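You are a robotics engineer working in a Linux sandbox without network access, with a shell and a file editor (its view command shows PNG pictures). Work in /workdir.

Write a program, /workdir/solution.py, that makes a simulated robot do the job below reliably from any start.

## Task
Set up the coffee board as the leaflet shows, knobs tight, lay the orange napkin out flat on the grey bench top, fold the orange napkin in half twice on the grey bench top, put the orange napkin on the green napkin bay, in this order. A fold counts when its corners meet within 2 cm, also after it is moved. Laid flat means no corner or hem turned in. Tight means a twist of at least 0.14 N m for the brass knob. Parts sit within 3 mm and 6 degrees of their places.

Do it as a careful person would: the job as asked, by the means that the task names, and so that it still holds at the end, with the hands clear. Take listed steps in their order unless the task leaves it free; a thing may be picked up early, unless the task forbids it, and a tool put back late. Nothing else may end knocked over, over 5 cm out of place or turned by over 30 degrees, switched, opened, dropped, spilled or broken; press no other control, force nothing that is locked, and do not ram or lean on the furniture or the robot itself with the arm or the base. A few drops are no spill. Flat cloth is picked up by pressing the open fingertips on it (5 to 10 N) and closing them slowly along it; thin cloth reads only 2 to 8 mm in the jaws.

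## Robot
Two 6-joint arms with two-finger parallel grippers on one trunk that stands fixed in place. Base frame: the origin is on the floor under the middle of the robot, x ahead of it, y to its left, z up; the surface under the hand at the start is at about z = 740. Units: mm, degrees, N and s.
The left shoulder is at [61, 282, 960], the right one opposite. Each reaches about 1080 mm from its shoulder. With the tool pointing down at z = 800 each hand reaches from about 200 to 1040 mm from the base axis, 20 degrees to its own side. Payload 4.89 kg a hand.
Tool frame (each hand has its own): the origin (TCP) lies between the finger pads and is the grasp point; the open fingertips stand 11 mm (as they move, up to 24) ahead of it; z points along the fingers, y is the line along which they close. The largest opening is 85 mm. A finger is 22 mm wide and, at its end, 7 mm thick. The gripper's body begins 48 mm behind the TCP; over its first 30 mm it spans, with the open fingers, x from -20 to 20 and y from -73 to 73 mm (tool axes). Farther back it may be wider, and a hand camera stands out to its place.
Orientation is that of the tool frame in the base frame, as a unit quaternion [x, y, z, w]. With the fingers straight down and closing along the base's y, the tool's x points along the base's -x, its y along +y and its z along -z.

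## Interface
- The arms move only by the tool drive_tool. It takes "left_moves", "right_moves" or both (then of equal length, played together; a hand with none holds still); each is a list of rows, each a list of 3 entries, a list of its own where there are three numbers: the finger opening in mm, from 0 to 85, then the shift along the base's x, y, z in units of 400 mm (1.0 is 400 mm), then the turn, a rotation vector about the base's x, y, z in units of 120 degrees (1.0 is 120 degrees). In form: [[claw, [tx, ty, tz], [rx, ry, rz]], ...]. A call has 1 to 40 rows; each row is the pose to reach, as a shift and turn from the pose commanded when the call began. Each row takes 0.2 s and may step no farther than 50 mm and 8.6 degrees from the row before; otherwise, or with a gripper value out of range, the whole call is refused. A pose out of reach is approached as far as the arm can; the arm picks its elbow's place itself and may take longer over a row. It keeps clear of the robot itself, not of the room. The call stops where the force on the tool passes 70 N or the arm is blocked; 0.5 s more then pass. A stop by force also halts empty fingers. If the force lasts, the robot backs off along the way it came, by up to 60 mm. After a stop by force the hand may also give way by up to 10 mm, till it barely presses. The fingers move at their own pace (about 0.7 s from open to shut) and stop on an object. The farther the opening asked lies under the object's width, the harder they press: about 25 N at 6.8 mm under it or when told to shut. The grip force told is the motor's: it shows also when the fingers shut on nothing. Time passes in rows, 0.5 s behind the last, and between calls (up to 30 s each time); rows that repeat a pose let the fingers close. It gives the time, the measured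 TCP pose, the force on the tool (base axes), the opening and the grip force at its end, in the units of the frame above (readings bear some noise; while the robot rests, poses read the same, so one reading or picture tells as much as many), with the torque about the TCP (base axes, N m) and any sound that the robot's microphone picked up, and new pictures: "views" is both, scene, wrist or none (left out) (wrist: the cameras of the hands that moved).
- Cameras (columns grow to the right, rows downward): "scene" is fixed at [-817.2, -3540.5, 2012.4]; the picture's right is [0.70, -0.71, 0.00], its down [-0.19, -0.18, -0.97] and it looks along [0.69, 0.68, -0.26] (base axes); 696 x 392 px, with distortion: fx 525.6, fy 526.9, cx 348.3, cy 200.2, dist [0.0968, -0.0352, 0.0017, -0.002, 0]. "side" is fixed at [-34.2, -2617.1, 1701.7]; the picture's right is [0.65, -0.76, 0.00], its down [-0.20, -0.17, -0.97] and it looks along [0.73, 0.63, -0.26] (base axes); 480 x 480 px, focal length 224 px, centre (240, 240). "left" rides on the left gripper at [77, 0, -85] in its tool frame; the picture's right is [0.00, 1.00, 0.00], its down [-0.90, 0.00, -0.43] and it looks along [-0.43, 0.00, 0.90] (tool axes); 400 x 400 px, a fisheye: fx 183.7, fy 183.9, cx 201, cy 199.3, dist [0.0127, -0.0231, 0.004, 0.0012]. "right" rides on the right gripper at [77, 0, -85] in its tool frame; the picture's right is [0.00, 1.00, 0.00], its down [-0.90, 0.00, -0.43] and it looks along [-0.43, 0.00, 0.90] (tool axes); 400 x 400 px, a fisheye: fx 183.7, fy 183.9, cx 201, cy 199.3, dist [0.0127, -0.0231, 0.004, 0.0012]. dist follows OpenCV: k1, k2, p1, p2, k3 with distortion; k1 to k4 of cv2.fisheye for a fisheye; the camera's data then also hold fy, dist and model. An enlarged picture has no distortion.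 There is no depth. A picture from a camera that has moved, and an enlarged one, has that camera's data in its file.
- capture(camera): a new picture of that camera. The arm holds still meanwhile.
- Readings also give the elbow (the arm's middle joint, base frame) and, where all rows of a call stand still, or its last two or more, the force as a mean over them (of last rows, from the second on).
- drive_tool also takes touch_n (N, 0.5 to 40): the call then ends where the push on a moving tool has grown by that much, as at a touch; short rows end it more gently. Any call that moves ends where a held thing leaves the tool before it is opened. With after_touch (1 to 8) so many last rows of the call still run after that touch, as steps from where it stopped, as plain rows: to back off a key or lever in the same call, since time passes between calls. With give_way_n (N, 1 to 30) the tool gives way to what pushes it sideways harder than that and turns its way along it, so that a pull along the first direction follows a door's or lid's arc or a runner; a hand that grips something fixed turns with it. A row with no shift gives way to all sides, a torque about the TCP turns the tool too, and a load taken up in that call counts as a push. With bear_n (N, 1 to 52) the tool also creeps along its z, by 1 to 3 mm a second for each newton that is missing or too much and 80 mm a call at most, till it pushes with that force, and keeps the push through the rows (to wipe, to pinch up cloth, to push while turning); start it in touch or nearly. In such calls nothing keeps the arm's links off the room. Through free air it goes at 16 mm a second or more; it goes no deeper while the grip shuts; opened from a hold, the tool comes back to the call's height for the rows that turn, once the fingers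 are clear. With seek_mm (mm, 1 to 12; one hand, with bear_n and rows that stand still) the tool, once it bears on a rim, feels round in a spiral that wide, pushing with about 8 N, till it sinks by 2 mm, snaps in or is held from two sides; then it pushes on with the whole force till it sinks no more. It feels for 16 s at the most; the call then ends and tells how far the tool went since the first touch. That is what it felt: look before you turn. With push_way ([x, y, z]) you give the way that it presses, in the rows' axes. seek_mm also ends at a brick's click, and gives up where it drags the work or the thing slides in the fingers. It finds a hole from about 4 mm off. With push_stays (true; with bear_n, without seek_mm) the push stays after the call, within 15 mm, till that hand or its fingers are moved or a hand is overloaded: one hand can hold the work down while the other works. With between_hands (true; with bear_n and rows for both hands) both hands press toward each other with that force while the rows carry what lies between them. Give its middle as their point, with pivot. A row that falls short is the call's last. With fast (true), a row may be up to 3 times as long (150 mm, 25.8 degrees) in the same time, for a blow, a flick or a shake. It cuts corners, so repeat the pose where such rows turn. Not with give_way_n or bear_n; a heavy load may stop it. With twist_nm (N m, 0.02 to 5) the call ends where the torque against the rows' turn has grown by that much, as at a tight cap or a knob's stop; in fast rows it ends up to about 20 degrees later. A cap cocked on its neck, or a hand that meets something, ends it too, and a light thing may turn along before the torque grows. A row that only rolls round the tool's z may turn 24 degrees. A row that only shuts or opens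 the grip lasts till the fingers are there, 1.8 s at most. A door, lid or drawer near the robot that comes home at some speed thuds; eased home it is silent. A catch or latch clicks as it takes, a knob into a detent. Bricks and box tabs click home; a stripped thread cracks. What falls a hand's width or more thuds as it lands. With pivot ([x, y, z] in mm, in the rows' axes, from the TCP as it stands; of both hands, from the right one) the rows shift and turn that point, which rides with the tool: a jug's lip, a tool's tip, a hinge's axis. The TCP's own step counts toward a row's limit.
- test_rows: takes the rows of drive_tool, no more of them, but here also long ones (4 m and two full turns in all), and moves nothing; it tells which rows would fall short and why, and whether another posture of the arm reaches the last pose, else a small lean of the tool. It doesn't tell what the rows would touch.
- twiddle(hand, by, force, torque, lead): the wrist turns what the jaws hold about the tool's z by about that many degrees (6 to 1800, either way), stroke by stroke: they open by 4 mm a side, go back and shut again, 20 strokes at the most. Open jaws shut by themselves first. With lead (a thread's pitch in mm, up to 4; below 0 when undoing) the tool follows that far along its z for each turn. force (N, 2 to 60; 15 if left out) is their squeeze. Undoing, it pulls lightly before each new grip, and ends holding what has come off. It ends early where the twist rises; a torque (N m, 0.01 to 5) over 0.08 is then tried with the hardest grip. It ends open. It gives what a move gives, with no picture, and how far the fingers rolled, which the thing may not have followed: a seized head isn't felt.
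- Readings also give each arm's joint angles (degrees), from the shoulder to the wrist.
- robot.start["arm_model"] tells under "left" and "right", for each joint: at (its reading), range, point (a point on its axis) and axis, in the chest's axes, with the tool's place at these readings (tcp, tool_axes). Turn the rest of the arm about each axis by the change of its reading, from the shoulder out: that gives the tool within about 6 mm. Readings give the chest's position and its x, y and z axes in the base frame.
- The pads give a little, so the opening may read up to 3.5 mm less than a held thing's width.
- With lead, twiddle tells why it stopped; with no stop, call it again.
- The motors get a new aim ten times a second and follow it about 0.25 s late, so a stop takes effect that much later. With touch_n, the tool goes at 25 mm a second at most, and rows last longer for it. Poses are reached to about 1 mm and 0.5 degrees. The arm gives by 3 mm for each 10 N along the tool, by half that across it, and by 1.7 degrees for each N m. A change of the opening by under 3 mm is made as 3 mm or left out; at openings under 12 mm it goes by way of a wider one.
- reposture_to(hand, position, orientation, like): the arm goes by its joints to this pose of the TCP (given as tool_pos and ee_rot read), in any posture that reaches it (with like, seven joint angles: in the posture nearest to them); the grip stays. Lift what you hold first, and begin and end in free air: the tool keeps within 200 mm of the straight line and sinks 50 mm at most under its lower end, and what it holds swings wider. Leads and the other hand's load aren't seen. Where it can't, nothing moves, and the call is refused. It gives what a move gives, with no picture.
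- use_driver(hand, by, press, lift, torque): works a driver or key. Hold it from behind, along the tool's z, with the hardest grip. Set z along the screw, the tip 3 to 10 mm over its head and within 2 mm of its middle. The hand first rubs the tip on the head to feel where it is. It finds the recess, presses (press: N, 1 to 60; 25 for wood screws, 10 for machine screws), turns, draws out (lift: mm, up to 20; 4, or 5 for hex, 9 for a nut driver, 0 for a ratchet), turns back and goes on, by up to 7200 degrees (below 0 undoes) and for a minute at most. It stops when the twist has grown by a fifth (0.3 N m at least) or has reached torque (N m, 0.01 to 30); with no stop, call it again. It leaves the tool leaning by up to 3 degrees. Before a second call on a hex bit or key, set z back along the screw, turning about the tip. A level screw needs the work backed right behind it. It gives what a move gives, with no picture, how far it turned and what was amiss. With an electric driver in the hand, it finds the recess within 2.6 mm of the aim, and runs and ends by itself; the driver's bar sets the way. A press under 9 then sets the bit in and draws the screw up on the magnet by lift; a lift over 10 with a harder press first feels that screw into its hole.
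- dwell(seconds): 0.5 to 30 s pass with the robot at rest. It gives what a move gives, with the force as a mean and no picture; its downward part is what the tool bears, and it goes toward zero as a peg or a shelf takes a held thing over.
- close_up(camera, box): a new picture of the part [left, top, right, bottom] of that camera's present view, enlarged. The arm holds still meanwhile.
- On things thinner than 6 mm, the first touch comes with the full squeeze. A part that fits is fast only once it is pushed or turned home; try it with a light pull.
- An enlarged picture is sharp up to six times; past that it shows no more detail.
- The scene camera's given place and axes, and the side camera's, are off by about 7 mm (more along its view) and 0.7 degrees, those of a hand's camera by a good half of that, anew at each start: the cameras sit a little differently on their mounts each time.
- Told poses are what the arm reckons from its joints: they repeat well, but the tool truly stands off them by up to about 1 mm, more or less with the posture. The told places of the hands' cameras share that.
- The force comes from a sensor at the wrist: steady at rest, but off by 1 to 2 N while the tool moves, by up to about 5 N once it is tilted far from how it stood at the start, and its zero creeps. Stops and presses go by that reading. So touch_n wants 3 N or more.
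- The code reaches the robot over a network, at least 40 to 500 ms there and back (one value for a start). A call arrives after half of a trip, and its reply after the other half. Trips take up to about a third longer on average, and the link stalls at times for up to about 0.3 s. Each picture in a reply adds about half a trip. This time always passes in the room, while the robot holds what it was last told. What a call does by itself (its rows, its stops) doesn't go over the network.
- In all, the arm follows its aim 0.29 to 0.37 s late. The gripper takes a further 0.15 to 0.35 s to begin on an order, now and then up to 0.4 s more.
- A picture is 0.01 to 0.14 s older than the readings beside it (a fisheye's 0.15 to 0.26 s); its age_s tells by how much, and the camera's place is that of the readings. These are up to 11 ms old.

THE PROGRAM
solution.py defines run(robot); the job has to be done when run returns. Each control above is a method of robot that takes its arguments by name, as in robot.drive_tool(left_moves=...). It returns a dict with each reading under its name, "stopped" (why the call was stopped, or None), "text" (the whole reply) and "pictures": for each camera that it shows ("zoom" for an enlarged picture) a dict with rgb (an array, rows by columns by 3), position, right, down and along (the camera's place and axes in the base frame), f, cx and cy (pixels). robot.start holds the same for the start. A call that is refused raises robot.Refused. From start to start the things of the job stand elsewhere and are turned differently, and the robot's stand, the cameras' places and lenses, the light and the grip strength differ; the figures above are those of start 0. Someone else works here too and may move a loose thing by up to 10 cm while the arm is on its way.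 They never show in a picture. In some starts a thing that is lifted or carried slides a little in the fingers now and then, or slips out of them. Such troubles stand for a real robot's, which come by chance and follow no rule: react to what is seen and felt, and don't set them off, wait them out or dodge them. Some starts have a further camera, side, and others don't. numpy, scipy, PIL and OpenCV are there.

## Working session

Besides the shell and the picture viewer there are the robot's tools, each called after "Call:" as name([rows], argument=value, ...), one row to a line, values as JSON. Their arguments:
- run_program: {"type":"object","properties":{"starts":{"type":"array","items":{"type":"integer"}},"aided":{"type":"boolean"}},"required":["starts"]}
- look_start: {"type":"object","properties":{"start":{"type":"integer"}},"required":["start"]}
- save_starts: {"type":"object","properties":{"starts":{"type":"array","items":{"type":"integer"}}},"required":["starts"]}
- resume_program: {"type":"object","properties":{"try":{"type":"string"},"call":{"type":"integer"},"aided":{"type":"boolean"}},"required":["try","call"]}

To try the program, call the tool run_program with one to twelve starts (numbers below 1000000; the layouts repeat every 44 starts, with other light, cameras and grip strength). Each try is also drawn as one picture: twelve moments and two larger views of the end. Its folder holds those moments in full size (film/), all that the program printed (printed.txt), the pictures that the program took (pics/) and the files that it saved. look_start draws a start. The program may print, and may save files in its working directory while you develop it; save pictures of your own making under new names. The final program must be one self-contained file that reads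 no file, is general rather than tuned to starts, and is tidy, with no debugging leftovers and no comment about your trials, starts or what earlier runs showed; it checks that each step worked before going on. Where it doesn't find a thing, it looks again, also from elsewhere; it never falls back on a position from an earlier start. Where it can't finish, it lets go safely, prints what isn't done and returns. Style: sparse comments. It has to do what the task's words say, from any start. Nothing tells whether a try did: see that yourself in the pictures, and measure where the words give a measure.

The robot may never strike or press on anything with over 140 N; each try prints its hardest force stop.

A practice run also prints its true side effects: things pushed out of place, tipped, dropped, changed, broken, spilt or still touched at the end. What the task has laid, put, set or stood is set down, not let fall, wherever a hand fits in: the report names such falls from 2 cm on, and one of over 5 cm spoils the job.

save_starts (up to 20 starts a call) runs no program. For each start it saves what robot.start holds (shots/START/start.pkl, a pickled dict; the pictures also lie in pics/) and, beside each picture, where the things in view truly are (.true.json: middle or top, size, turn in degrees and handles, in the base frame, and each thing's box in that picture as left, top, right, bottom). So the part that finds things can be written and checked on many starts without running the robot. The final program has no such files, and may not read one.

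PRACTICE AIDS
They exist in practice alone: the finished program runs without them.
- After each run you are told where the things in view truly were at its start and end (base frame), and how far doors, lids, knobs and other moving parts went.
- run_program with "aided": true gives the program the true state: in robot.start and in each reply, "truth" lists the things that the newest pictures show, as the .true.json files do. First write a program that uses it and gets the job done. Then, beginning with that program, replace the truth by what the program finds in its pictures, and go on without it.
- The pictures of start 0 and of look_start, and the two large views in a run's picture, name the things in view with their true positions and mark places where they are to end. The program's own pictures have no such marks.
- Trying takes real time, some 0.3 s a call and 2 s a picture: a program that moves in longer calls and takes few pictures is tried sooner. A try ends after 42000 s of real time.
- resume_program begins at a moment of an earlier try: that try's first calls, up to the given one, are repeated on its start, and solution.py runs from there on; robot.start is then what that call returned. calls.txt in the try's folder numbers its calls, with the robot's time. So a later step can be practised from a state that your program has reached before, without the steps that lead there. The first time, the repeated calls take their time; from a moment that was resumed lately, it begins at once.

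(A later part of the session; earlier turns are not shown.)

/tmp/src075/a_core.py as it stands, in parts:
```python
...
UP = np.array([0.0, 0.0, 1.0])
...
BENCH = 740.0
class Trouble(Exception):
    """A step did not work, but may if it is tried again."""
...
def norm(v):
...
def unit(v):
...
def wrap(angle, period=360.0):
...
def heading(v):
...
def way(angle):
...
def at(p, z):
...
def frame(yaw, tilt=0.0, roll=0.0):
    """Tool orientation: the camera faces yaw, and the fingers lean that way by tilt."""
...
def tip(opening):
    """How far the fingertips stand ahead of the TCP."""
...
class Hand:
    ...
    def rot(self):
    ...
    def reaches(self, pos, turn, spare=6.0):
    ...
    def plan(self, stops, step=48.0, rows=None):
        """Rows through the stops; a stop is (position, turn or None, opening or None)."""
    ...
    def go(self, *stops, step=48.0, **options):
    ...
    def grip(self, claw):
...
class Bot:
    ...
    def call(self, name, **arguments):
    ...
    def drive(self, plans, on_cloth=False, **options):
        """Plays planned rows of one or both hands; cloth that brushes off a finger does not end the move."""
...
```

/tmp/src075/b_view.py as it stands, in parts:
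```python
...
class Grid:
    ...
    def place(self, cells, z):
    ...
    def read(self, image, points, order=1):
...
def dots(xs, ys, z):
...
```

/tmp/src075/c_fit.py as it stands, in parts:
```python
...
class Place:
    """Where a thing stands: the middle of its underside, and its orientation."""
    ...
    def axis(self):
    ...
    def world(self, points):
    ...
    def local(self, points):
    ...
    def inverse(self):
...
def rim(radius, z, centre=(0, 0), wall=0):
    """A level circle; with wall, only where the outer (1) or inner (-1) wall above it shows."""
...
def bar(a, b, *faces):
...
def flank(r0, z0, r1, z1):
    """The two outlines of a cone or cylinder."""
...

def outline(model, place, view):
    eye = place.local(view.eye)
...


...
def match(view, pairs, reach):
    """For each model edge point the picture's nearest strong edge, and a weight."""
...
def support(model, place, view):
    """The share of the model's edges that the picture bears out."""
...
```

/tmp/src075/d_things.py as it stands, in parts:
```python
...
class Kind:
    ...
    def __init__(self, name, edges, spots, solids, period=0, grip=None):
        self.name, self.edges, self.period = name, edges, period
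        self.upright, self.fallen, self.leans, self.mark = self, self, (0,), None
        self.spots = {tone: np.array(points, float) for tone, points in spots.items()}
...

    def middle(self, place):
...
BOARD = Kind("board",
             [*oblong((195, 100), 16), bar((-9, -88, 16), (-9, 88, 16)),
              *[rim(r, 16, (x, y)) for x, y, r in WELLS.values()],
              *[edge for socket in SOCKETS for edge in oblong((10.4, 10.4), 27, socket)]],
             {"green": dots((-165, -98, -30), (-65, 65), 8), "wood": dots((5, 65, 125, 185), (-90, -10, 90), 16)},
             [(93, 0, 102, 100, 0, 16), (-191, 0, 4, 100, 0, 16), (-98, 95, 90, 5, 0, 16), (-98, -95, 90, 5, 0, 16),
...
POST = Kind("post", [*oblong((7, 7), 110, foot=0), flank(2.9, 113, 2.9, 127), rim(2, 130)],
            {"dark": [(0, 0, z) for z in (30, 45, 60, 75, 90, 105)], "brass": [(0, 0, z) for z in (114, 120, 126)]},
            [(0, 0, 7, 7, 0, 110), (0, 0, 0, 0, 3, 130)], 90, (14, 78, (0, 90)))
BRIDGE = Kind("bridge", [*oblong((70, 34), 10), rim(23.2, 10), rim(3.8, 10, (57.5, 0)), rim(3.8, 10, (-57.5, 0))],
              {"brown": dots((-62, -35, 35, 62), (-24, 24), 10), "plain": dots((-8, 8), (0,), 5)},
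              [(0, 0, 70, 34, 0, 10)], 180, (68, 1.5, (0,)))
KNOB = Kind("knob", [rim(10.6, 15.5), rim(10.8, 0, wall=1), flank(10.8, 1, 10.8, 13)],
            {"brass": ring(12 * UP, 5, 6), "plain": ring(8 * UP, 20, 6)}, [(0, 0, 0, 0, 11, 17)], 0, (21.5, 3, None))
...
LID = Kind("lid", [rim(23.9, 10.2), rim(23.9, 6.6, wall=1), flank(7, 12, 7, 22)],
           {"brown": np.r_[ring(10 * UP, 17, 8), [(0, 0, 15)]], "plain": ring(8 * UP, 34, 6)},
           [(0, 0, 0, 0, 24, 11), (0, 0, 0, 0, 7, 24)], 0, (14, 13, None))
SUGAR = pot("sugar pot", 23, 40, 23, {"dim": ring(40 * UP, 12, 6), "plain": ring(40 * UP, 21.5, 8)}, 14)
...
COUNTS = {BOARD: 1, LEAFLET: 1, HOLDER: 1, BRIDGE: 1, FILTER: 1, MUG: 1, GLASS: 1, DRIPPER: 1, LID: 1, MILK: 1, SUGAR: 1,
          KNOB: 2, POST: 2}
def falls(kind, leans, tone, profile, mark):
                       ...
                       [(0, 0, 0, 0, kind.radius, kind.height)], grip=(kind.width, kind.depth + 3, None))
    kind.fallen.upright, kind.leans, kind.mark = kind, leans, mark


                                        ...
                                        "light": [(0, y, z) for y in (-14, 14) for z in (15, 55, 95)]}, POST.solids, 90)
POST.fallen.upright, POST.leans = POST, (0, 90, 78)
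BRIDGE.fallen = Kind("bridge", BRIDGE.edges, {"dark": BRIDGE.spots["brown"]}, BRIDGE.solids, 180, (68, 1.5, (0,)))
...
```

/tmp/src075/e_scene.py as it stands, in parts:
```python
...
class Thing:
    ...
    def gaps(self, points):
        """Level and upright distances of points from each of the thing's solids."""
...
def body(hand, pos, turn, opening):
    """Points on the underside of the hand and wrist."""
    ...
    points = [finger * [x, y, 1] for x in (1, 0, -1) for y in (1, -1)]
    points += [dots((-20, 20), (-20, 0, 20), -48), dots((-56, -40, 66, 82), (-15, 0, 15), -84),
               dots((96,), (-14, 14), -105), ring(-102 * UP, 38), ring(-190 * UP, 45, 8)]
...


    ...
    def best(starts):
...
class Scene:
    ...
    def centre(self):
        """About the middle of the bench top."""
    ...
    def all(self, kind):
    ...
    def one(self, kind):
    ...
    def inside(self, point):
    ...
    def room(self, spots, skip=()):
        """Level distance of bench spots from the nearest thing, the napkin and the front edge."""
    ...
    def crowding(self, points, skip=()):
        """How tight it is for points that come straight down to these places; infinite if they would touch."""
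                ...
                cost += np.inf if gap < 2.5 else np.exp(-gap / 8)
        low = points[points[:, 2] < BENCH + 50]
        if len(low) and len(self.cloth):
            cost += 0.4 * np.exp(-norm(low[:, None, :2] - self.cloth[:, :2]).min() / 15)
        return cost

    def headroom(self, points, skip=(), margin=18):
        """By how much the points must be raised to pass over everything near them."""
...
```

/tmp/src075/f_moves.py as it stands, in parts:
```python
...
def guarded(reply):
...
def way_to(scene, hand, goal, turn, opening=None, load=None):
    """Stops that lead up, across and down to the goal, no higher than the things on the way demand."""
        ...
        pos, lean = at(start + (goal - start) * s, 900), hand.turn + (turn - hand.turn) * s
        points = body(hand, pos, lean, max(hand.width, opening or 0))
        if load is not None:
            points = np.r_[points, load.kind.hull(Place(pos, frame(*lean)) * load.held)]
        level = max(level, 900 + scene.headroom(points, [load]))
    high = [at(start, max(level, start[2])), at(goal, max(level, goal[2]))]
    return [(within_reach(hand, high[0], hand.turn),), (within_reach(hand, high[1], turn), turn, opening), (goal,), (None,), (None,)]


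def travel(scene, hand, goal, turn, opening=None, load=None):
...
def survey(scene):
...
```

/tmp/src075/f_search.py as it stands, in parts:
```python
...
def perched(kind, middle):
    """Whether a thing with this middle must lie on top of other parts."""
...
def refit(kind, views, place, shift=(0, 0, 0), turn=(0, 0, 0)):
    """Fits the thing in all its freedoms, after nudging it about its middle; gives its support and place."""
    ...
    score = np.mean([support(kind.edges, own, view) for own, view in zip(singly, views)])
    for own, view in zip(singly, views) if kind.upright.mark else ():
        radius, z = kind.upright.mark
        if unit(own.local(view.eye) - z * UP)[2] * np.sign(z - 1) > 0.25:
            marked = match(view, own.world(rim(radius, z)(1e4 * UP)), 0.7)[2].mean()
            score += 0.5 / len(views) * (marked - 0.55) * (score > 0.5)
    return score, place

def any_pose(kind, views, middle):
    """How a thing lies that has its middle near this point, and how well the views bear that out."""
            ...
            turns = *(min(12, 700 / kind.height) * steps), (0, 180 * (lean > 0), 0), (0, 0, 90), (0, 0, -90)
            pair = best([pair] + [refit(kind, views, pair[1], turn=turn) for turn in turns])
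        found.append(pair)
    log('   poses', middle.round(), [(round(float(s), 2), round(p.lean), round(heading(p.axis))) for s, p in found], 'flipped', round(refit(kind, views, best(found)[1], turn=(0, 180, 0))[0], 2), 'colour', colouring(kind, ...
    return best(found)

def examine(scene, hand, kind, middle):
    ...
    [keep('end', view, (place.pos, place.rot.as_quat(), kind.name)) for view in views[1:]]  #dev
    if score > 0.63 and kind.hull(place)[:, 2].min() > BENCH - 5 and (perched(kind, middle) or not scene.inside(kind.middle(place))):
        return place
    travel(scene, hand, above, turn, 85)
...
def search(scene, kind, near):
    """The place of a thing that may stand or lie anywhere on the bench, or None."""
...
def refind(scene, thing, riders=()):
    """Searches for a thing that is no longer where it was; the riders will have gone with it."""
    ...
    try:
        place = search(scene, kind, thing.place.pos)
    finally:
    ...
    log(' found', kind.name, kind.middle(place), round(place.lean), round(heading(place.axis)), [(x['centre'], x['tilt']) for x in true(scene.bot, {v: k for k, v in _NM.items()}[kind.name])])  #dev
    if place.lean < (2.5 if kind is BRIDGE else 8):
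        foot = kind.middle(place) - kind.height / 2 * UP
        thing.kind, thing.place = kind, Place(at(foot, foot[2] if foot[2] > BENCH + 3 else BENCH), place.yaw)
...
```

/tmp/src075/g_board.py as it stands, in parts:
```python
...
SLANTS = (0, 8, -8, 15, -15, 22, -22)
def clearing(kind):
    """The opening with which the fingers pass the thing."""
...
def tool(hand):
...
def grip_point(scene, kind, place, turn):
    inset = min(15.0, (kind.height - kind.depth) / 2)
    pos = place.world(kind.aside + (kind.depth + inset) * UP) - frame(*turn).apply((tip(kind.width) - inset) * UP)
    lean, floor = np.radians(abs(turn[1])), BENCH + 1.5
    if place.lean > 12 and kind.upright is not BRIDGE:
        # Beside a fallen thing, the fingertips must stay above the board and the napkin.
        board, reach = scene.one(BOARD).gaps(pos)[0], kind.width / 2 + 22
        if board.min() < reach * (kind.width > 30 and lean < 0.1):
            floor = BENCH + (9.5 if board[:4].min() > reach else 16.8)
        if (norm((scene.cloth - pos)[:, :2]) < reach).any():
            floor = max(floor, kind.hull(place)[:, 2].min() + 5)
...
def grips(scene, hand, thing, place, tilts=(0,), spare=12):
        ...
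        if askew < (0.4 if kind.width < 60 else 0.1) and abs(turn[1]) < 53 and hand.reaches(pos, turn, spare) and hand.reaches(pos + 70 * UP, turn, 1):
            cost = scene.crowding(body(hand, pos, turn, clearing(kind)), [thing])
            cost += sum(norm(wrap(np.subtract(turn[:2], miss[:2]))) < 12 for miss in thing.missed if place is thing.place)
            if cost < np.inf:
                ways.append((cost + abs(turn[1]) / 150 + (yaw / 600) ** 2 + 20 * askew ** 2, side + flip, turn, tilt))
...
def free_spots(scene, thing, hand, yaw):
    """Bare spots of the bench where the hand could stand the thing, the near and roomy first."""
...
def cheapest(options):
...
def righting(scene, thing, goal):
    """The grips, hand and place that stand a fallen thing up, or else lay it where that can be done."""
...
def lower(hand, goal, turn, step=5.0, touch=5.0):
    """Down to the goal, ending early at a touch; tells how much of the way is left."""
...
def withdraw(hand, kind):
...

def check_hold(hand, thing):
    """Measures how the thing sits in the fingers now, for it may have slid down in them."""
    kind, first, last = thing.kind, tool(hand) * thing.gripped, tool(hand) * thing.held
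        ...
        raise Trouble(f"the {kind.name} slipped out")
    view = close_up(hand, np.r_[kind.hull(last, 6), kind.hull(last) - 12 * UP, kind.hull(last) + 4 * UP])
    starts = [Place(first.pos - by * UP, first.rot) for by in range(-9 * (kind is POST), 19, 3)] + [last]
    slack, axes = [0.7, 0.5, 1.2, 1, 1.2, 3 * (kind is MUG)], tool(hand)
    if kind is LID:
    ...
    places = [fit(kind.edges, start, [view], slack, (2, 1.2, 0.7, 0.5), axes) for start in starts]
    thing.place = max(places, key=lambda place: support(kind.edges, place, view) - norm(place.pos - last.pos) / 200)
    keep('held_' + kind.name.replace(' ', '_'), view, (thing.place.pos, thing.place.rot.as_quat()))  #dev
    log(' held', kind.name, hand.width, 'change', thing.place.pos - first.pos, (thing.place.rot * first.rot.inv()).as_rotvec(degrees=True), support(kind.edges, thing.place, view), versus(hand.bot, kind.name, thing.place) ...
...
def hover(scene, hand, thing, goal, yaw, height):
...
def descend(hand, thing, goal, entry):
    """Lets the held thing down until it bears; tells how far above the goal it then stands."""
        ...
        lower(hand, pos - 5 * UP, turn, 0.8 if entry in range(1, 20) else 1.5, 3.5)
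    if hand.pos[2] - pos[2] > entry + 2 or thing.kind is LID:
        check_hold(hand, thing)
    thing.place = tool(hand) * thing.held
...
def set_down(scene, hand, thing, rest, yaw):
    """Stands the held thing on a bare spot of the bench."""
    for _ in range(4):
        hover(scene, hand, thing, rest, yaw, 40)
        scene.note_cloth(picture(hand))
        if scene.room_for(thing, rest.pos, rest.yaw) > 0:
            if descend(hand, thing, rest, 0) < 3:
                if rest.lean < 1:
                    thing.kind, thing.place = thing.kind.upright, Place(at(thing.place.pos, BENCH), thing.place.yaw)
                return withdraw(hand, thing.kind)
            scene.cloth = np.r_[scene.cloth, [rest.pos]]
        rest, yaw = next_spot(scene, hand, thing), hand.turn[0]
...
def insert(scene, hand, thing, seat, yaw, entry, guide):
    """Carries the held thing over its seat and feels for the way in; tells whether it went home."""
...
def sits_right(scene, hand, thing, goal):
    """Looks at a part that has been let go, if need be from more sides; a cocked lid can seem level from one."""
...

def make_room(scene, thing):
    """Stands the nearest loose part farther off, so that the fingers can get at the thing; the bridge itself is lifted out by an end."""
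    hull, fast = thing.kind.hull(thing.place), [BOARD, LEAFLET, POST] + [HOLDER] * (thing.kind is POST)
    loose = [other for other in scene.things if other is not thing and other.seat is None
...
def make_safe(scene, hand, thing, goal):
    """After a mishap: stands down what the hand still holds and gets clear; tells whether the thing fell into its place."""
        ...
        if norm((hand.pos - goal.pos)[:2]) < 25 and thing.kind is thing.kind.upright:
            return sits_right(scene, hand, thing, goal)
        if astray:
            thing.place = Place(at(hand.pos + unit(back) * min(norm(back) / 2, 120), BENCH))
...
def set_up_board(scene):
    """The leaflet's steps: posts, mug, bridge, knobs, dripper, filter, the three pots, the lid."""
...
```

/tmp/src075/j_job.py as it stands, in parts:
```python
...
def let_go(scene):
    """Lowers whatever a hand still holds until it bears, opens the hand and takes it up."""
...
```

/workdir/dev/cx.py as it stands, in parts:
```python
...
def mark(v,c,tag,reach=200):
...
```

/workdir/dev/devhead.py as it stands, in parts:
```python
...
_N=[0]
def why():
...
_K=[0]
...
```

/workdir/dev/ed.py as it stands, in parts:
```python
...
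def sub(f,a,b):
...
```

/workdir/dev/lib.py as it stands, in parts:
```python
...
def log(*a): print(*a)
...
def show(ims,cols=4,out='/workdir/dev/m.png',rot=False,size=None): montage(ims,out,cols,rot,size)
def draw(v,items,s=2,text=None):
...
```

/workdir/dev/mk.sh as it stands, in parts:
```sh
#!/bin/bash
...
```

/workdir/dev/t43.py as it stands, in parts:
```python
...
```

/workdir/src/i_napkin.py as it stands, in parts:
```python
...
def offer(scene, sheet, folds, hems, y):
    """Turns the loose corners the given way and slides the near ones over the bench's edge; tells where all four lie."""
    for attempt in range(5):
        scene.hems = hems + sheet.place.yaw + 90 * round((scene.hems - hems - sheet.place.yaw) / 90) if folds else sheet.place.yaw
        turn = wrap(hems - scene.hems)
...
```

View /workdir/dev/m.png

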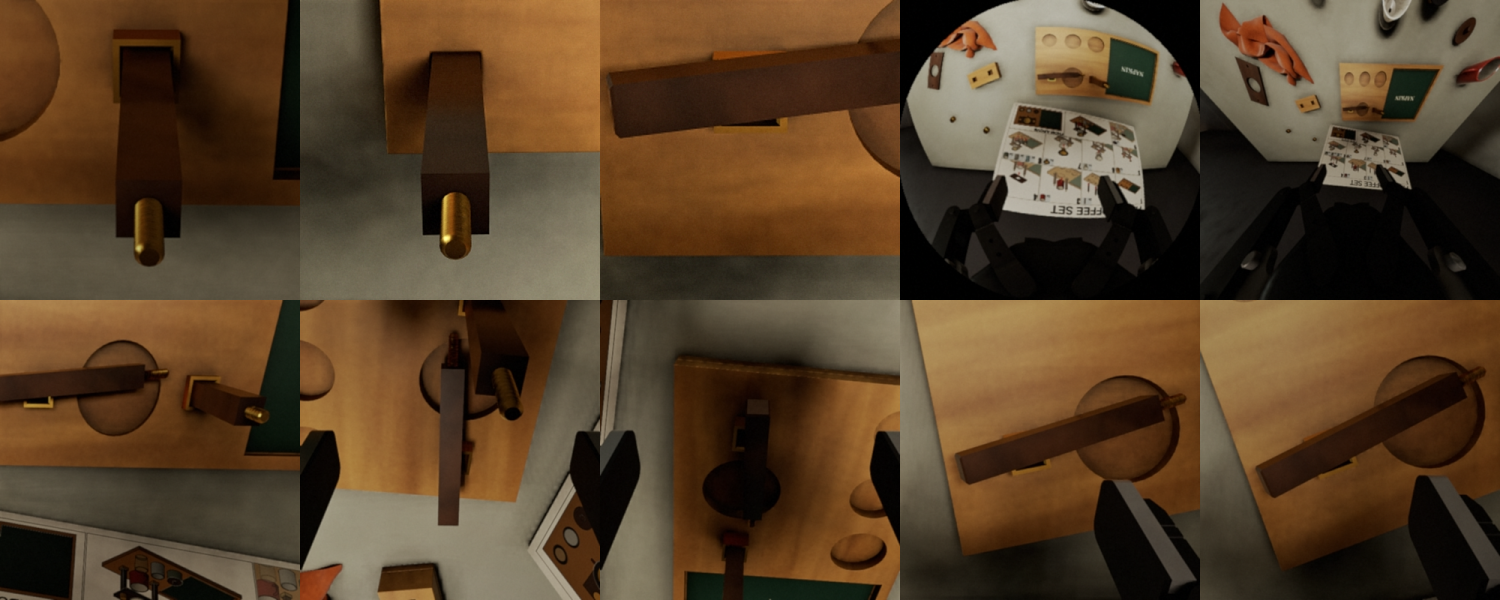

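```bash
cd /workdir && python3 - <<'E'
import sys; sys.path.insert(0,'dev')
from ed import sub
# marks
sub('c_fit.py','''def outline(model, place, view):''','''def mouth(radius, z):
    """A circle on a thing's top or foot, where that end is in full view."""
    pairs = rim(radius, z)(1e4 * UP)
    return lambda eye: pairs if unit(eye - z * UP)[2] * np.sign(z - 1) > 0.25 else pairs[:0]


def outline(model, place, view):''')
sub('d_things.py','kind.fallen.upright, kind.leans, kind.mark = kind, leans, mark','kind.fallen.upright, kind.leans, kind.mark = kind, leans, mouth(*mark)')
sub('d_things.py','POST.fallen.upright, POST.leans = POST, (0, 90, 78)','POST.fallen.upright, POST.leans, POST.mark = POST, (0, 90, 78), flank(2.9, 113, 2.9, 127)')
sub('f_search.py','''        radius, z = kind.upright.mark
        if unit(own.local(view.eye) - z * UP)[2] * np.sign(z - 1) > 0.25:
            marked = match(view, own.world(rim(radius, z)(1e4 * UP)), 0.7)[2].mean()
            score += 0.5 / len(views) * (marked - 0.55) * (score > 0.5)
''','''        mark = own.world(kind.upright.mark(own.local(view.eye)))
        if len(mark) and score > 0.5:
            score += 0.5 / len(views) * (match(view, mark, 0.7)[2].mean() - (0.3 if kind.upright is POST else 0.55))
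''')
sub('f_search.py','''            pair = best([pair] + [refit(kind, views, pair[1], turn=turn) for turn in turns])
''','''            pair = best([pair] + [refit(kind, views, pair[1], turn=turn) for turn in turns])
            if kind.upright is POST and lean:
                pair = best([pair, refit(kind, views, pair[1], (-20, 0, 0), (0, 180, 0))])
''')
sub('e_scene.py','dots((-20, 20), (-20, 0, 20), -48)','dots((-20, 0, 20), (-20, 0, 20), -48)')
E
cat > /tmp/a.py <<'E'
exec(open('/workdir/dev/t43.py').read())
M=([-1.05, -2.95, -3.23,  0.03, -0.26, -0.13],np.array([171.03, 164.43, 139.91]))
S=[([picview('076_start145',k,*M) for k in (188,190,194)],np.array([768,85,772.]))]
for s in sets_of('post','061_start29 061_start34 061_start36 061_start37 065_start107 073_start123 075_start123 077_start139'.split())+[x[-1] for x in [sets_of('post',[r]) for r in ('065_start101','065_start110','065_start112')]]:
    S.append((s,POST.middle(placeof(s[-1]))))
ims=[]
for s,m in S:
    t=time.time(); sc,p=any_pose(POST.fallen,s,m); f=refit(POST.fallen,s,p,(-20,0,0),(0,180,0))[0]; print(round(sc,2),round(f,2),round(time.time()-t))
    ims.append(draw(s[0],[(POST.edges,p)],1,f'{sc:.2f} {f:.2f}'))
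show(ims,6,size=280)
E
python3 /tmp/a.py 2>&1 | cut -c1-150
```

```text
   poses [768.  85. 772.] [(0.23, 4, 65), (0.94, 92, 94), (0.98, 101, 94)] flipped 0.48 colour 0.8731197529991048
0.98 0.58 4
   poses [ 872. -122.  811.] [(0.27, 6, -53), (0.41, 96, 60), (0.38, 73, -118)] flipped 0.15 colour 0.847543808321158
0.41 0.2 4
   poses [ 645. -162.  747.] [(0.12, 12, -64), (1.24, 89, -150), (1.24, 88, -151)] flipped 0.48 colour 1.0
1.24 0.71 4
   poses [664. -79. 744.] [(0.4, 16, -82), (0.75, 93, 92), (0.75, 93, 92)] flipped 0.46 colour 1.0
0.75 0.59 4
   poses [753. 590. 748.] [(0.22, 7, -143), (0.8, 91, -177), (0.31, 93, -179)] flipped 0.55 colour 0.5
0.8 0.49 4
   poses [669. 207. 767.] [(0.46, 2, 123), (1.11, 96, 175), (1.12, 96, 175)] flipped 0.48 colour 0.9999555746714274
1.12 0.77 4
   poses [728.   5. 805.] [(1.23, 0, -119), (0.42, 93, -92), (0.47, 85, 88)] flipped 0.37 colour 0.9062444236543444
1.23 0.37 4
   poses [767.  45. 756.] [(0.28, 5, -147), (1.22, 89, 9), (0.99, 90, 9)] flipped 0.54 colour 0.5
1.22 0.58 4
   poses [804. 410. 762.] [(0.36, 1, 99), (0.5, 91, -142), (1.22, 88, 38)] flipped 0.51 colour 1.0
1.22 0.76 4
   poses [848.  75. 748.] [(0.26, 1, -52), (1.24, 89, 81), (1.23, 89, 81)] flipped 0.53 colour 0.7304378615485297
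1.24 0.68 4
   poses [687. 263. 764.] [(0.43, 11, -25), (1.06, 89, 164), (1.07, 89, 164)] flipped 0.48 colour 0.887189120054245
1.07 0.71 4
   poses [882. 220. 753.] [(0.21, 1, -151), (0.82, 96, 89), (0.75, 87, -92)] flipped 0.48 colour 0.5939053768912951
0.82 0.49 4
```

View /workdir/dev/m.png

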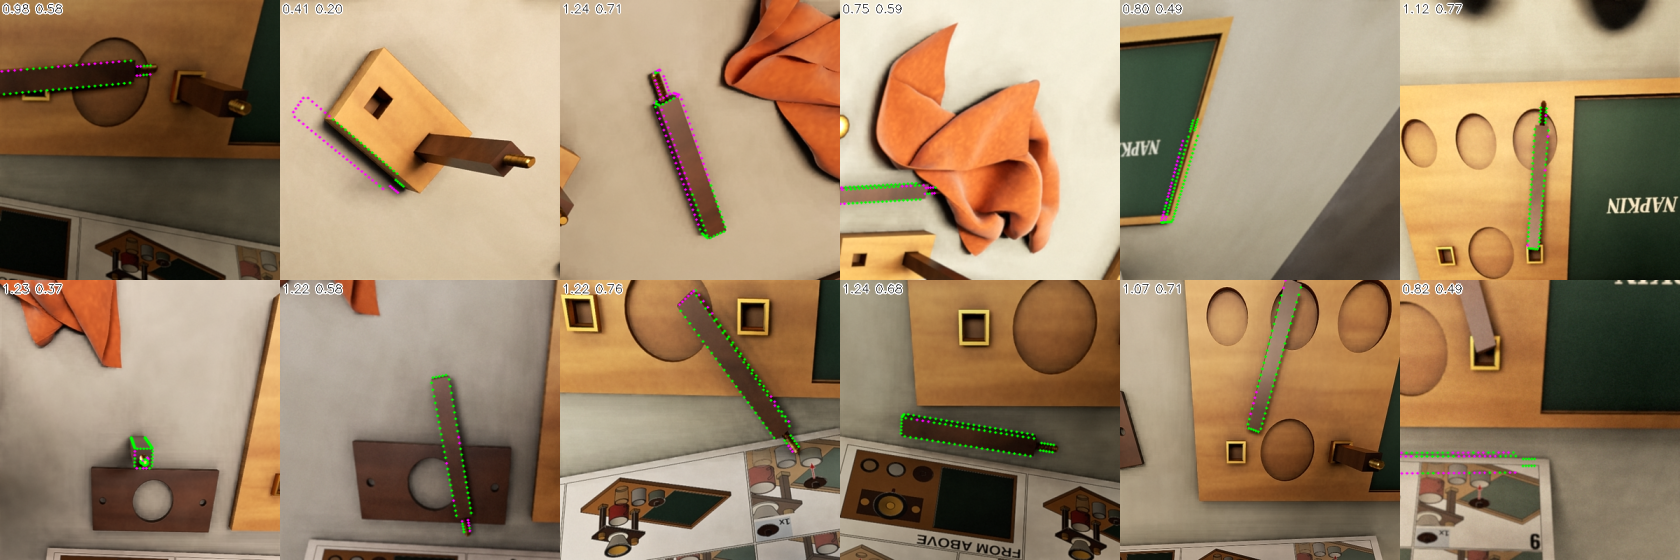

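```bash
cd /workdir && python3 - <<'E'
import sys; sys.path.insert(0,'dev')
from ed import sub
sub('d_things.py','POST.fallen.upright, POST.leans, POST.mark = POST, (0, 90, 78), flank(2.9, 113, 2.9, 127)','''POST.fallen.upright, POST.leans = POST, (0, 90, 78)
POST.marks = [flank(2.9, 113, 2.9, 127), *[bar((-7, -6, z), (-7, 6, z), way(180)) for z in (0, 110)],
              *[bar((7, -6, z), (7, 6, z), way(0)) for z in (0, 110)]]''')
sub('d_things.py','kind.fallen.upright, kind.leans, kind.mark = kind, leans, mouth(*mark)','kind.fallen.upright, kind.leans, kind.marks = kind, leans, [mouth(*mark)]')
sub('d_things.py','self.upright, self.fallen, self.leans, self.mark = self, self, (0,), None','self.upright, self.fallen, self.leans, self.marks = self, self, (0,), []')
sub('f_search.py','''    for own, view in zip(singly, views) if kind.upright.mark else ():
        mark = own.world(kind.upright.mark(own.local(view.eye)))
        if len(mark) and score > 0.5:
            score += 0.5 / len(views) * (match(view, mark, 0.7)[2].mean() - (0.3 if kind.upright is POST else 0.55))
''','''    for own, view in zip(singly, views) if kind.upright.marks else ():
        marks = own.world(np.concatenate([mark(own.local(view.eye)) for mark in kind.upright.marks]))
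        if len(marks) and score > 0.5:
            score += 0.5 / len(views) * (match(view, marks, 0.7)[2].mean() - 0.55)
''')
E
python3 /tmp/a.py 2>&1 | cut -c1-150
```

```text
   poses [768.  85. 772.] [(0.23, 4, 65), (0.76, 93, 94), (0.88, 101, 94)] flipped 0.5 colour 0.8738479925906538
0.88 0.58 3
   poses [ 872. -122.  811.] [(0.27, 6, -53), (0.41, 96, 60), (0.38, 73, -118)] flipped 0.15 colour 0.847543808321158
0.41 0.2 4
   poses [ 645. -162.  747.] [(0.12, 12, -64), (1.11, 89, -151), (1.09, 88, -151)] flipped 0.45 colour 1.0
1.11 0.7 4
   poses [664. -79. 744.] [(0.4, 16, -82), (0.65, 90, -87), (0.71, 90, -87)] flipped 0.48 colour 1.0
0.71 0.62 4
   poses [753. 590. 748.] [(0.22, 7, -143), (0.6, 91, -177), (0.31, 93, -179)] flipped 0.47 colour 0.5
0.6 0.49 4
   poses [669. 207. 767.] [(0.46, 2, 123), (0.93, 96, 175), (0.93, 88, 175)] flipped 0.44 colour 0.9998805969953537
0.93 0.7 4
   poses [728.   5. 805.] [(1.1, 0, -119), (0.42, 93, -92), (0.47, 85, 88)] flipped 0.36 colour 0.6322843697335986
1.1 0.37 4
   poses [767.  45. 756.] [(0.28, 5, -147), (1.11, 89, 9), (0.6, 85, 10)] flipped 0.51 colour 0.5
1.11 0.68 3
   poses [804. 410. 762.] [(0.36, 1, 99), (1.11, 90, 38), (1.08, 90, 38)] flipped 0.52 colour 1.0
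1.11 0.8 4
   poses [848.  75. 748.] [(0.26, 1, -52), (1.09, 89, 81), (1.09, 89, 81)] flipped 0.5 colour 0.7304378615485297
1.09 0.75 4
   poses [687. 263. 764.] [(0.43, 11, -25), (0.96, 91, 164), (0.96, 91, 164)] flipped 0.45 colour 0.8830431418286429
0.96 0.73 4
   poses [882. 220. 753.] [(0.21, 1, -151), (0.53, 96, 89), (0.62, 89, -92)] flipped 0.49 colour 0.8418058032790818
0.62 0.45 4
```

```bash
cd /workdir && python3 - <<'E'
import sys; sys.path.insert(0,'dev')
from ed import sub
sub('f_search.py','''    if score > 0.63 and kind.hull(place)[:, 2].min() > BENCH - 5 and (perched(kind, middle) or not scene.inside(kind.middle(place))):
        return place''','''    possible = kind.hull(place)[:, 2].min() > BENCH - 5 and (perched(kind, middle) or not scene.inside(kind.middle(place)))
    if possible and score > (0.68 if kind.upright is POST else 0.63):
        return place''')
sub('g_board.py','''        # Beside a fallen thing, the fingertips must stay above the board and the napkin.
        board, reach = scene.one(BOARD).gaps(pos)[0], kind.width / 2 + 22
        if board.min() < reach * (kind.width > 30 and lean < 0.1):
            floor = BENCH + (9.5 if board[:4].min() > reach else 16.8)
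        if (norm((scene.cloth - pos)[:, :2]) < reach).any():''','''        # Beside a fallen thing, the fingertips must stay above whatever lies lower than its axis.
        tips = pos + frame(*turn).apply(dots((-11, 11), np.linspace(-1, 1, 7) * (clearing(kind) / 2 + 13), tip(kind.width)))
        for other in [other for other in scene.things if other.place.lean < 3]:
            tops = (other.place.pos[2] + other.kind.solids[:, 5])[other.gaps(tips)[0].min(0) < 3]
            floor = max([floor, *tops[tops < centre[2] - 3] + 0.8])
        if (norm((scene.cloth - pos)[:, :2]) < kind.width / 2 + 22).any():''')
sub('g_board.py','''    pos = place.world(kind.aside + (kind.depth + inset) * UP) - frame(*turn).apply((tip(kind.width) - inset) * UP)
''','''    centre = place.world(kind.aside + (kind.depth + inset) * UP)
    pos = centre - frame(*turn).apply((tip(kind.width) - inset) * UP)
''')
sub('g_board.py','''            cost = scene.crowding(body(hand, pos, turn, clearing(kind)), [thing])
            cost += sum(norm(wrap(np.subtract(turn[:2], miss[:2]))) < 12 for miss in thing.missed if place is thing.place)
''','''            points = body(hand, pos, turn, clearing(kind))
            cost = scene.crowding(points, [thing]) + 8 * scene.on_cloth(points) * (abs(turn[1]) > 25)
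            for miss in thing.missed if place is thing.place else ():
                alike = (frame(*miss).inv() * frame(*turn)).as_matrix().diagonal()
                cost += (alike[2] > 0.95) * ((alike[1] > 0.95) + 1.5 * (abs(alike[1]) > 0.95))
''')
sub('e_scene.py','''        low = points[points[:, 2] < BENCH + 50]
        if len(low) and len(self.cloth):
            cost += 0.4 * np.exp(-norm(low[:, None, :2] - self.cloth[:, :2]).min() / 15)
        return cost
''','''        return cost + 0.4 * self.on_cloth(points)

    def on_cloth(self, points):
        """How near low points come to the napkin: 1 on it, 0 far from it."""
        low = points[points[:, 2] < BENCH + 50]
        return np.exp(-norm(low[:, None, :2] - self.cloth[:, :2]).min(initial=1e3) / 15)
''')
sub('g_board.py','''def check_hold(hand, thing):
    """Measures how the thing sits in the fingers now, for it may have slid down in them."""''','''def check_hold(hand, thing, most=12):
    """Measures how the thing sits in the fingers now, for it may have slid down in them by up to so much more."""''')
sub('g_board.py','''kind.hull(last) - 12 * UP, kind.hull(last) + 4 * UP])
    starts = [Place(first.pos - by * UP, first.rot) for by in range(-9 * (kind is POST), 19, 3)] + [last]
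''','''kind.hull(last) - most * UP, kind.hull(last) + 4 * UP])
    starts = [Place(first.pos - by * UP, first.rot) for by in range(-9 * (kind is POST), 19, 3)]
    starts += [Place(last.pos - by * UP, last.rot) for by in np.arange(0, most, 3)]
''')
sub('g_board.py','''    thing.place = max(places, key=lambda place: support(kind.edges, place, view) - norm(place.pos - last.pos) / 200)
''','''    thing.place = max(places, key=lambda place: support(kind.edges, place, view) - min(norm(place.pos - last.pos), 14) / 200)
    if support(kind.edges, thing.place, view) < 0.62 and most < min(kind.height - kind.depth, 34):
        return check_hold(hand, thing, min(kind.height - kind.depth, 34))
''')
sub('g_board.py','''    if hand.pos[2] - pos[2] > entry + 2 or thing.kind is LID:
        check_hold(hand, thing)''','''    if hand.pos[2] - pos[2] > entry + 2 or thing.kind is LID:
        check_hold(hand, thing, np.clip(hand.pos[2] - pos[2] - entry + 6, 12, 36))''')
sub('g_board.py','''    for _ in range(4):
        hover(scene, hand, thing, rest, yaw, 40)''','''    for attempt in range(5):
        hover(scene, hand, thing, rest, yaw, 40)''')
sub('g_board.py','if descend(hand, thing, rest, 0) < 3:','if descend(hand, thing, rest, 0) < 3 or attempt > 1:')
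sub('f_moves.py','''        points = body(hand, pos, lean, max(hand.width, opening or 0))
        if load is not None:
            points = np.r_[points, load.kind.hull(Place(pos, frame(*lean)) * load.held)]
        level = max(level, 900 + scene.headroom(points, [load]))
''','''        level = max(level, 900 + scene.headroom(body(hand, pos, lean, max(hand.width, opening or 0)), [load]))
        if load is not None:
            slide = np.clip(load.kind.height - load.kind.depth, 18, 32)
            level = max(level, 900 + scene.headroom(load.kind.hull(Place(pos, frame(*lean)) * load.held), [load], slide))
''')
sub('g_board.py','''def make_room(scene, thing):''','''def draw_out(scene, thing):
    """Takes a fallen thing that is hemmed in anywhere along it, a knob also by its faces, and lays it farther off as it lies."""
    kind, bearing, options = thing.kind, heading(thing.place.axis), []
    nips = [(share, bearing, kind.width) for share in (0.1, 0.3, 0.5, 0.7)] + [(0.5, bearing + 90, kind.height)] * (kind.upright is KNOB)
    hull = kind.hull(thing.place)
    for hand in scene.bot.hands:
        shifts = [spot - at(kind.middle(thing.place), hull[:, 2].min()) for spot in free_spots(scene, thing, hand, 0)[:60]]
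        shifts = sorted(shifts, key=lambda shift: norm(shift) / 20 - min(scene.room(hull + shift, [thing]).min(), 45))[:1]
        for shift, (share, yaw, width), skew, tilt, sink in itertools.product(shifts, nips, (0, 15, 165, 180, 195, 345), SLANTS, (10, 6, 2)):
            turn = (wrap(yaw + skew), tilt)
            pos = thing.place.world(share * kind.height * UP) - frame(*turn).apply((tip(width) - sink) * UP)
            if all(hand.reaches(point, turn) for point in (pos, pos + 70 * UP, pos + shift)):
                cost = scene.crowding(body(hand, pos, turn, width + 8), [thing]) + abs(share - 0.45) - sink / 10
                options.append((cost + (abs(tilt) + abs(wrap(skew, 180))) / 40, hand, pos, turn, width, shift))
    if cheapest(options) is None:
        return False
    hand, pos, turn, width, shift = cheapest(options)
    log('draw out', kind.name, hand.name, pos, turn, width, shift)  #dev
    try:
        park(scene, hand.other)
        travel(scene, hand, pos + 50 * UP, turn, width + 8)
        if lower(hand, pos, turn) < 4 and hand.grip(width - 10) > width - 8:
            thing.held = thing.gripped = tool(hand).inverse() * thing.place
            guarded(hand.go((hand.pos + 28 * UP,), step=10))
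            travel(scene, hand, pos + shift + 35 * UP, turn, load=thing)
            lower(hand, pos + shift - 4 * UP, turn, 2.5, 3.5)
            thing.place, thing.missed = tool(hand) * thing.held, []
        withdraw(hand, kind)
    except Trouble:
        log(' trouble', why())  #dev
        make_safe(scene, hand, thing, Place(pos + shift))
    refind(scene, thing)
    return True


def make_room(scene, thing):''')
sub('g_board.py','''    hull, fast = thing.kind.hull(thing.place)''','''    if thing.place.lean > 12 and thing.kind.width < 60 and draw_out(scene, thing):
        return
    hull, fast = thing.kind.hull(thing.place)''')
sub('g_board.py','''            return sits_right(scene, hand, thing, goal)
        if astray:''','''            if sits_right(scene, hand, thing, goal):
                return True
            if thing.place is goal:
                refind(scene, thing)
        elif astray:''')
sub('f_search.py','''        place = search(scene, kind, thing.place.pos)''','''        place = search(scene, kind, at(kind.middle(thing.place), thing.place.pos[2]))''')
sub('f_search.py','''    if place.lean < (2.5 if kind is BRIDGE else 8):
        foot''','''    if norm(place.pos - thing.place.pos) > 15:
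        thing.missed = []
    if place.lean < (2.5 if kind is BRIDGE else 8):
        foot''')
sub('g_board.py','''                return withdraw(hand, thing.kind)
            scene.cloth''','''                thing.missed = []
                return withdraw(hand, thing.kind)
            scene.cloth''')
E
cat > /tmp/b.py <<'E'
exec(open('/workdir/dev/t42.py').read())
import time
class Stop(Exception): pass
def park(*a): raise Stop()
def test(run,kind,*pose):
    sc=scene_from_log(run); t=sc.all(kind)[0]; t.kind=kind if kind is POST else kind.fallen; t.place=lying(t.kind,*pose); B=sc.one(BOARD).place
    t0=time.time(); showplan(righting(sc,t,B*Place((35,48,8)))); t1=time.time()
    try: print(draw_out(sc,t))
    except Stop: pass
    print(round(t1-t0,1),round(time.time()-t1,1))
test('077_start139',POST,(804,410,762),88,38)
test('075_start123',POST,(767,45,756.4),90,10)
for h in (0,45,80,100,135): test('077_start139',KNOB,(869,241,751),90,h)
test('077_start139',KNOB,(880,241,751),90,100)
test('077_start139',KNOB,(603,400,751),90,90)
E
python3 /tmp/b.py
```

```text
  plan (array([38.,  2.]), array([-90.,   0.]), 'left', array([651., 225., 747.]), 90)
draw out post left [824.48 426.   785.82] (np.float64(38.0), 0) 14 [-193.   -290.    -12.74]
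0.7 0.8
  plan (array([10.,  0.]), array([90.,  0.]), 'left', array([691., -25., 747.]), 90)
draw out post left [715.79  35.97 771.31] (np.float64(10.0), 0) 14 [-136.   -85.    -9.4]
1.1 1.2
  plan (array([ 0., 43.]), array([-90.,  47.]), 'left', array([691.,   8., 751.]), 86)
draw out knob left [865.6  241.   765.66] (np.float64(0.0), 0) 21.5 [-38.  -41.   -0.2]
3.2 0.7
  plan (array([30., 43.]), array([-90.,  47.]), 'left', array([691.,   8., 751.]), 86)
draw out knob left [866.6  238.6  765.66] (np.float64(30.0), 0) 21.5 [-38.  -41.   -0.2]
4.6 0.8
  plan None
draw out knob left [869.   241.   765.84] (np.float64(5.0), 0) 17.0 [-38.  -41.   -0.2]
0.5 0.8
  plan None
draw out knob left [869.   241.   765.84] (np.float64(10.0), 0) 17.0 [-38.  -41.   -0.2]
0.5 0.8
  plan (array([150., -45.]), array([-16.,  45.]), 'left', array([831., 200., 740.]), 0)
draw out knob left [869.   241.   773.84] (np.float64(30.0), 0) 17.0 [-38.  -41.   -0.2]
3.7 0.8
  plan None
False
0.5 0.8
  plan None
False
0.5 0.9
```

```bash
cd /workdir && python3 - <<'E'
import sys; sys.path.insert(0,'dev')
from ed import sub
sub('g_board.py','''    kind, bearing, options = thing.kind, heading(thing.place.axis), []
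    nips = [(share, bearing, kind.width) for share in (0.1, 0.3, 0.5, 0.7)] + [(0.5, bearing + 90, kind.height)] * (kind.upright is KNOB)
    hull = kind.hull(thing.place)
    for hand in scene.bot.hands:
        shifts = [spot - at(kind.middle(thing.place), hull[:, 2].min()) for spot in free_spots(scene, thing, hand, 0)[:60]]
''','''    kind, bearing, options = thing.kind, heading(thing.place.axis), []
    hull, middle = kind.hull(thing.place), kind.middle(thing.place)
    nips = [(thing.place.world(share * kind.height * UP), bearing, kind.width) for share in (0.1, 0.3, 0.5, 0.7)]
    nips += [(middle + by * way(bearing + 90), bearing + 90, kind.height) for by in (0, -7, 7) if kind.upright is KNOB]
    for hand in scene.bot.hands:
        shifts = [spot - at(middle, hull[:, 2].min()) for spot in free_spots(scene, thing, hand, 0)[:60]]
''')
sub('g_board.py','for shift, (share, yaw, width), skew','for shift, (point, yaw, width), skew')
sub('g_board.py','pos = thing.place.world(share * kind.height * UP) - frame','pos = point - frame')
sub('g_board.py','+ abs(share - 0.45) - sink / 10','+ norm(point - middle) / kind.height - sink / 10')
sub('g_board.py','''key=lambda shift: norm(shift) / 20 - min(scene.room(hull + shift, [thing]).min(), 45))[:1]''','''key=lambda shift: norm(shift) / 20 - min(scene.room(hull + shift, [thing]).min(), 70))[:1]''')
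E
python3 /tmp/b.py | tail -7
cat > dev/d5.py <<'E'
import traceback
_travel,_install=travel,install; _R=[None]; _LEFT={}; _P=dict(post=.7,knob=.6,bridge=.5,mug=.4,dripper=.15,filter=.4,lid=.4)
def board_done(scene): pass
def travel(scene,hand,goal,turn,opening=None,load=None):
    rng=_R[0]
    if load is not None and _LEFT.get(id(load)) and norm(goal-hand.pos)>80:
        _LEFT[id(load)]=False; t0=hand.turn.copy()
        rows=hand.plan(way_to(scene,hand,goal,turn,opening,load)); k=int(rng.integers(0,len(rows)-2)); c=hand.claw; w=min(85,hand.width+6)
        rows=[(w if i>=k else c,)+r[1:] for i,r in enumerate((rows+rows[-1:]*4)[:k+4])]
        scene.bot.drive({hand:rows}); z=hand.rot.apply(UP); hand.turn[0]=heading(hand.rot.apply([0,1,0]))-90; hand.turn[1]=np.degrees(np.arctan2(z@way(hand.turn[0]),-z[2]))
        hand.grip(c); log('DROP',load.kind.name,k,hand.pos,_N[0],scene.bot.now['time'])
        raise Trouble('the held thing left the tool')
    _travel(scene,hand,goal,turn,opening,load)
def dump(sc,tag):
    with open(f'scene_{tag}.pkl','wb') as f: _pickle.dump(dict(things=[(t.kind.name,t.kind is not t.kind.upright,t.place.pos,t.place.rot.as_quat(),t.seat is not None) for t in sc.things],cloth=sc.cloth,fronts=sc.fronts,hands=[(h.mount,h.white) for h in sc.bot.hands]),f)
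_refind=refind
def refind(scene,thing,riders=()):
    dump(scene,_N[0]); log('  call',_N[0],scene.bot.now['time'],'v',_K[0]); _refind(scene,thing,riders)
def install(scene,thing,*a):
    _LEFT[id(thing)]=_R[0].random()<_P.get(thing.kind.name,.35)
    try: _install(scene,thing,*a); log('RESULT',thing.kind.name,scene.bot.now['time'])
    except Lost as e:
        log('TROUBLE',e,_N[0]); dump(scene,'lost')
        if thing.kind.upright in (POST,BRIDGE,SUGAR): raise
        let_go(scene); scene.things.remove(thing); COUNTS[thing.kind.upright]-=1
def run(robot):
    b=Bot(robot); sc=Scene(b); _R[0]=np.random.default_rng(int(abs(b.left.pos).sum()*10)+1); _CAP[0]=1750
    try: survey(sc); set_up_board(sc); log('BOARD DONE',b.now['time'])
    except Exception as e: log('CRASH',traceback.format_exc()[-700:] if not isinstance(e,(Lost,Trouble,Capped)) else repr(e))
def screw_down(hand):
    hand.bot.call("twiddle", hand=hand.name, by=500, force=20, torque=0.2, lead=1.0)
    hand.claw, hand.turn[0] = hand.width, heading(hand.rot.apply([-1, 0, 0]))
E
grep -E "twiddle" runs/077_start141/trace.txt | cut -c1-60
```

```text
3.8 1.1
  plan None
draw out knob left [873.11 239.78 765.84] (np.float64(10.0), 0) 17.0 [-249.  -121.    -0.2]
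0.5 1.0
  plan None
draw out knob left [596.   400.   765.84] (np.float64(0.0), 0) 17.0 [  28.  -280.    -0.2]
0.5 1.0
177 t=388.0 rt=358 twiddle {'hand': 'left', 'by': 1800, 'for
178 t=450.7 rt=424 twiddle {'hand': 'left', 'by': 1800, 'for
179 t=487.5 rt=464 twiddle {'hand': 'left', 'by': 1800, 'for
213 t=618.0 rt=614 twiddle {'hand': 'left', 'by': 1800, 'for
214 t=681.5 rt=701 twiddle {'hand': 'left', 'by': 1800, 'for
215 t=717.0 rt=749 twiddle {'hand': 'left', 'by': 1800, 'for
```

```bash
cd /workdir; dev/mk.sh dev/naph.py dev/d5.py
```

```text
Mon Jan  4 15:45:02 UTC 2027
```

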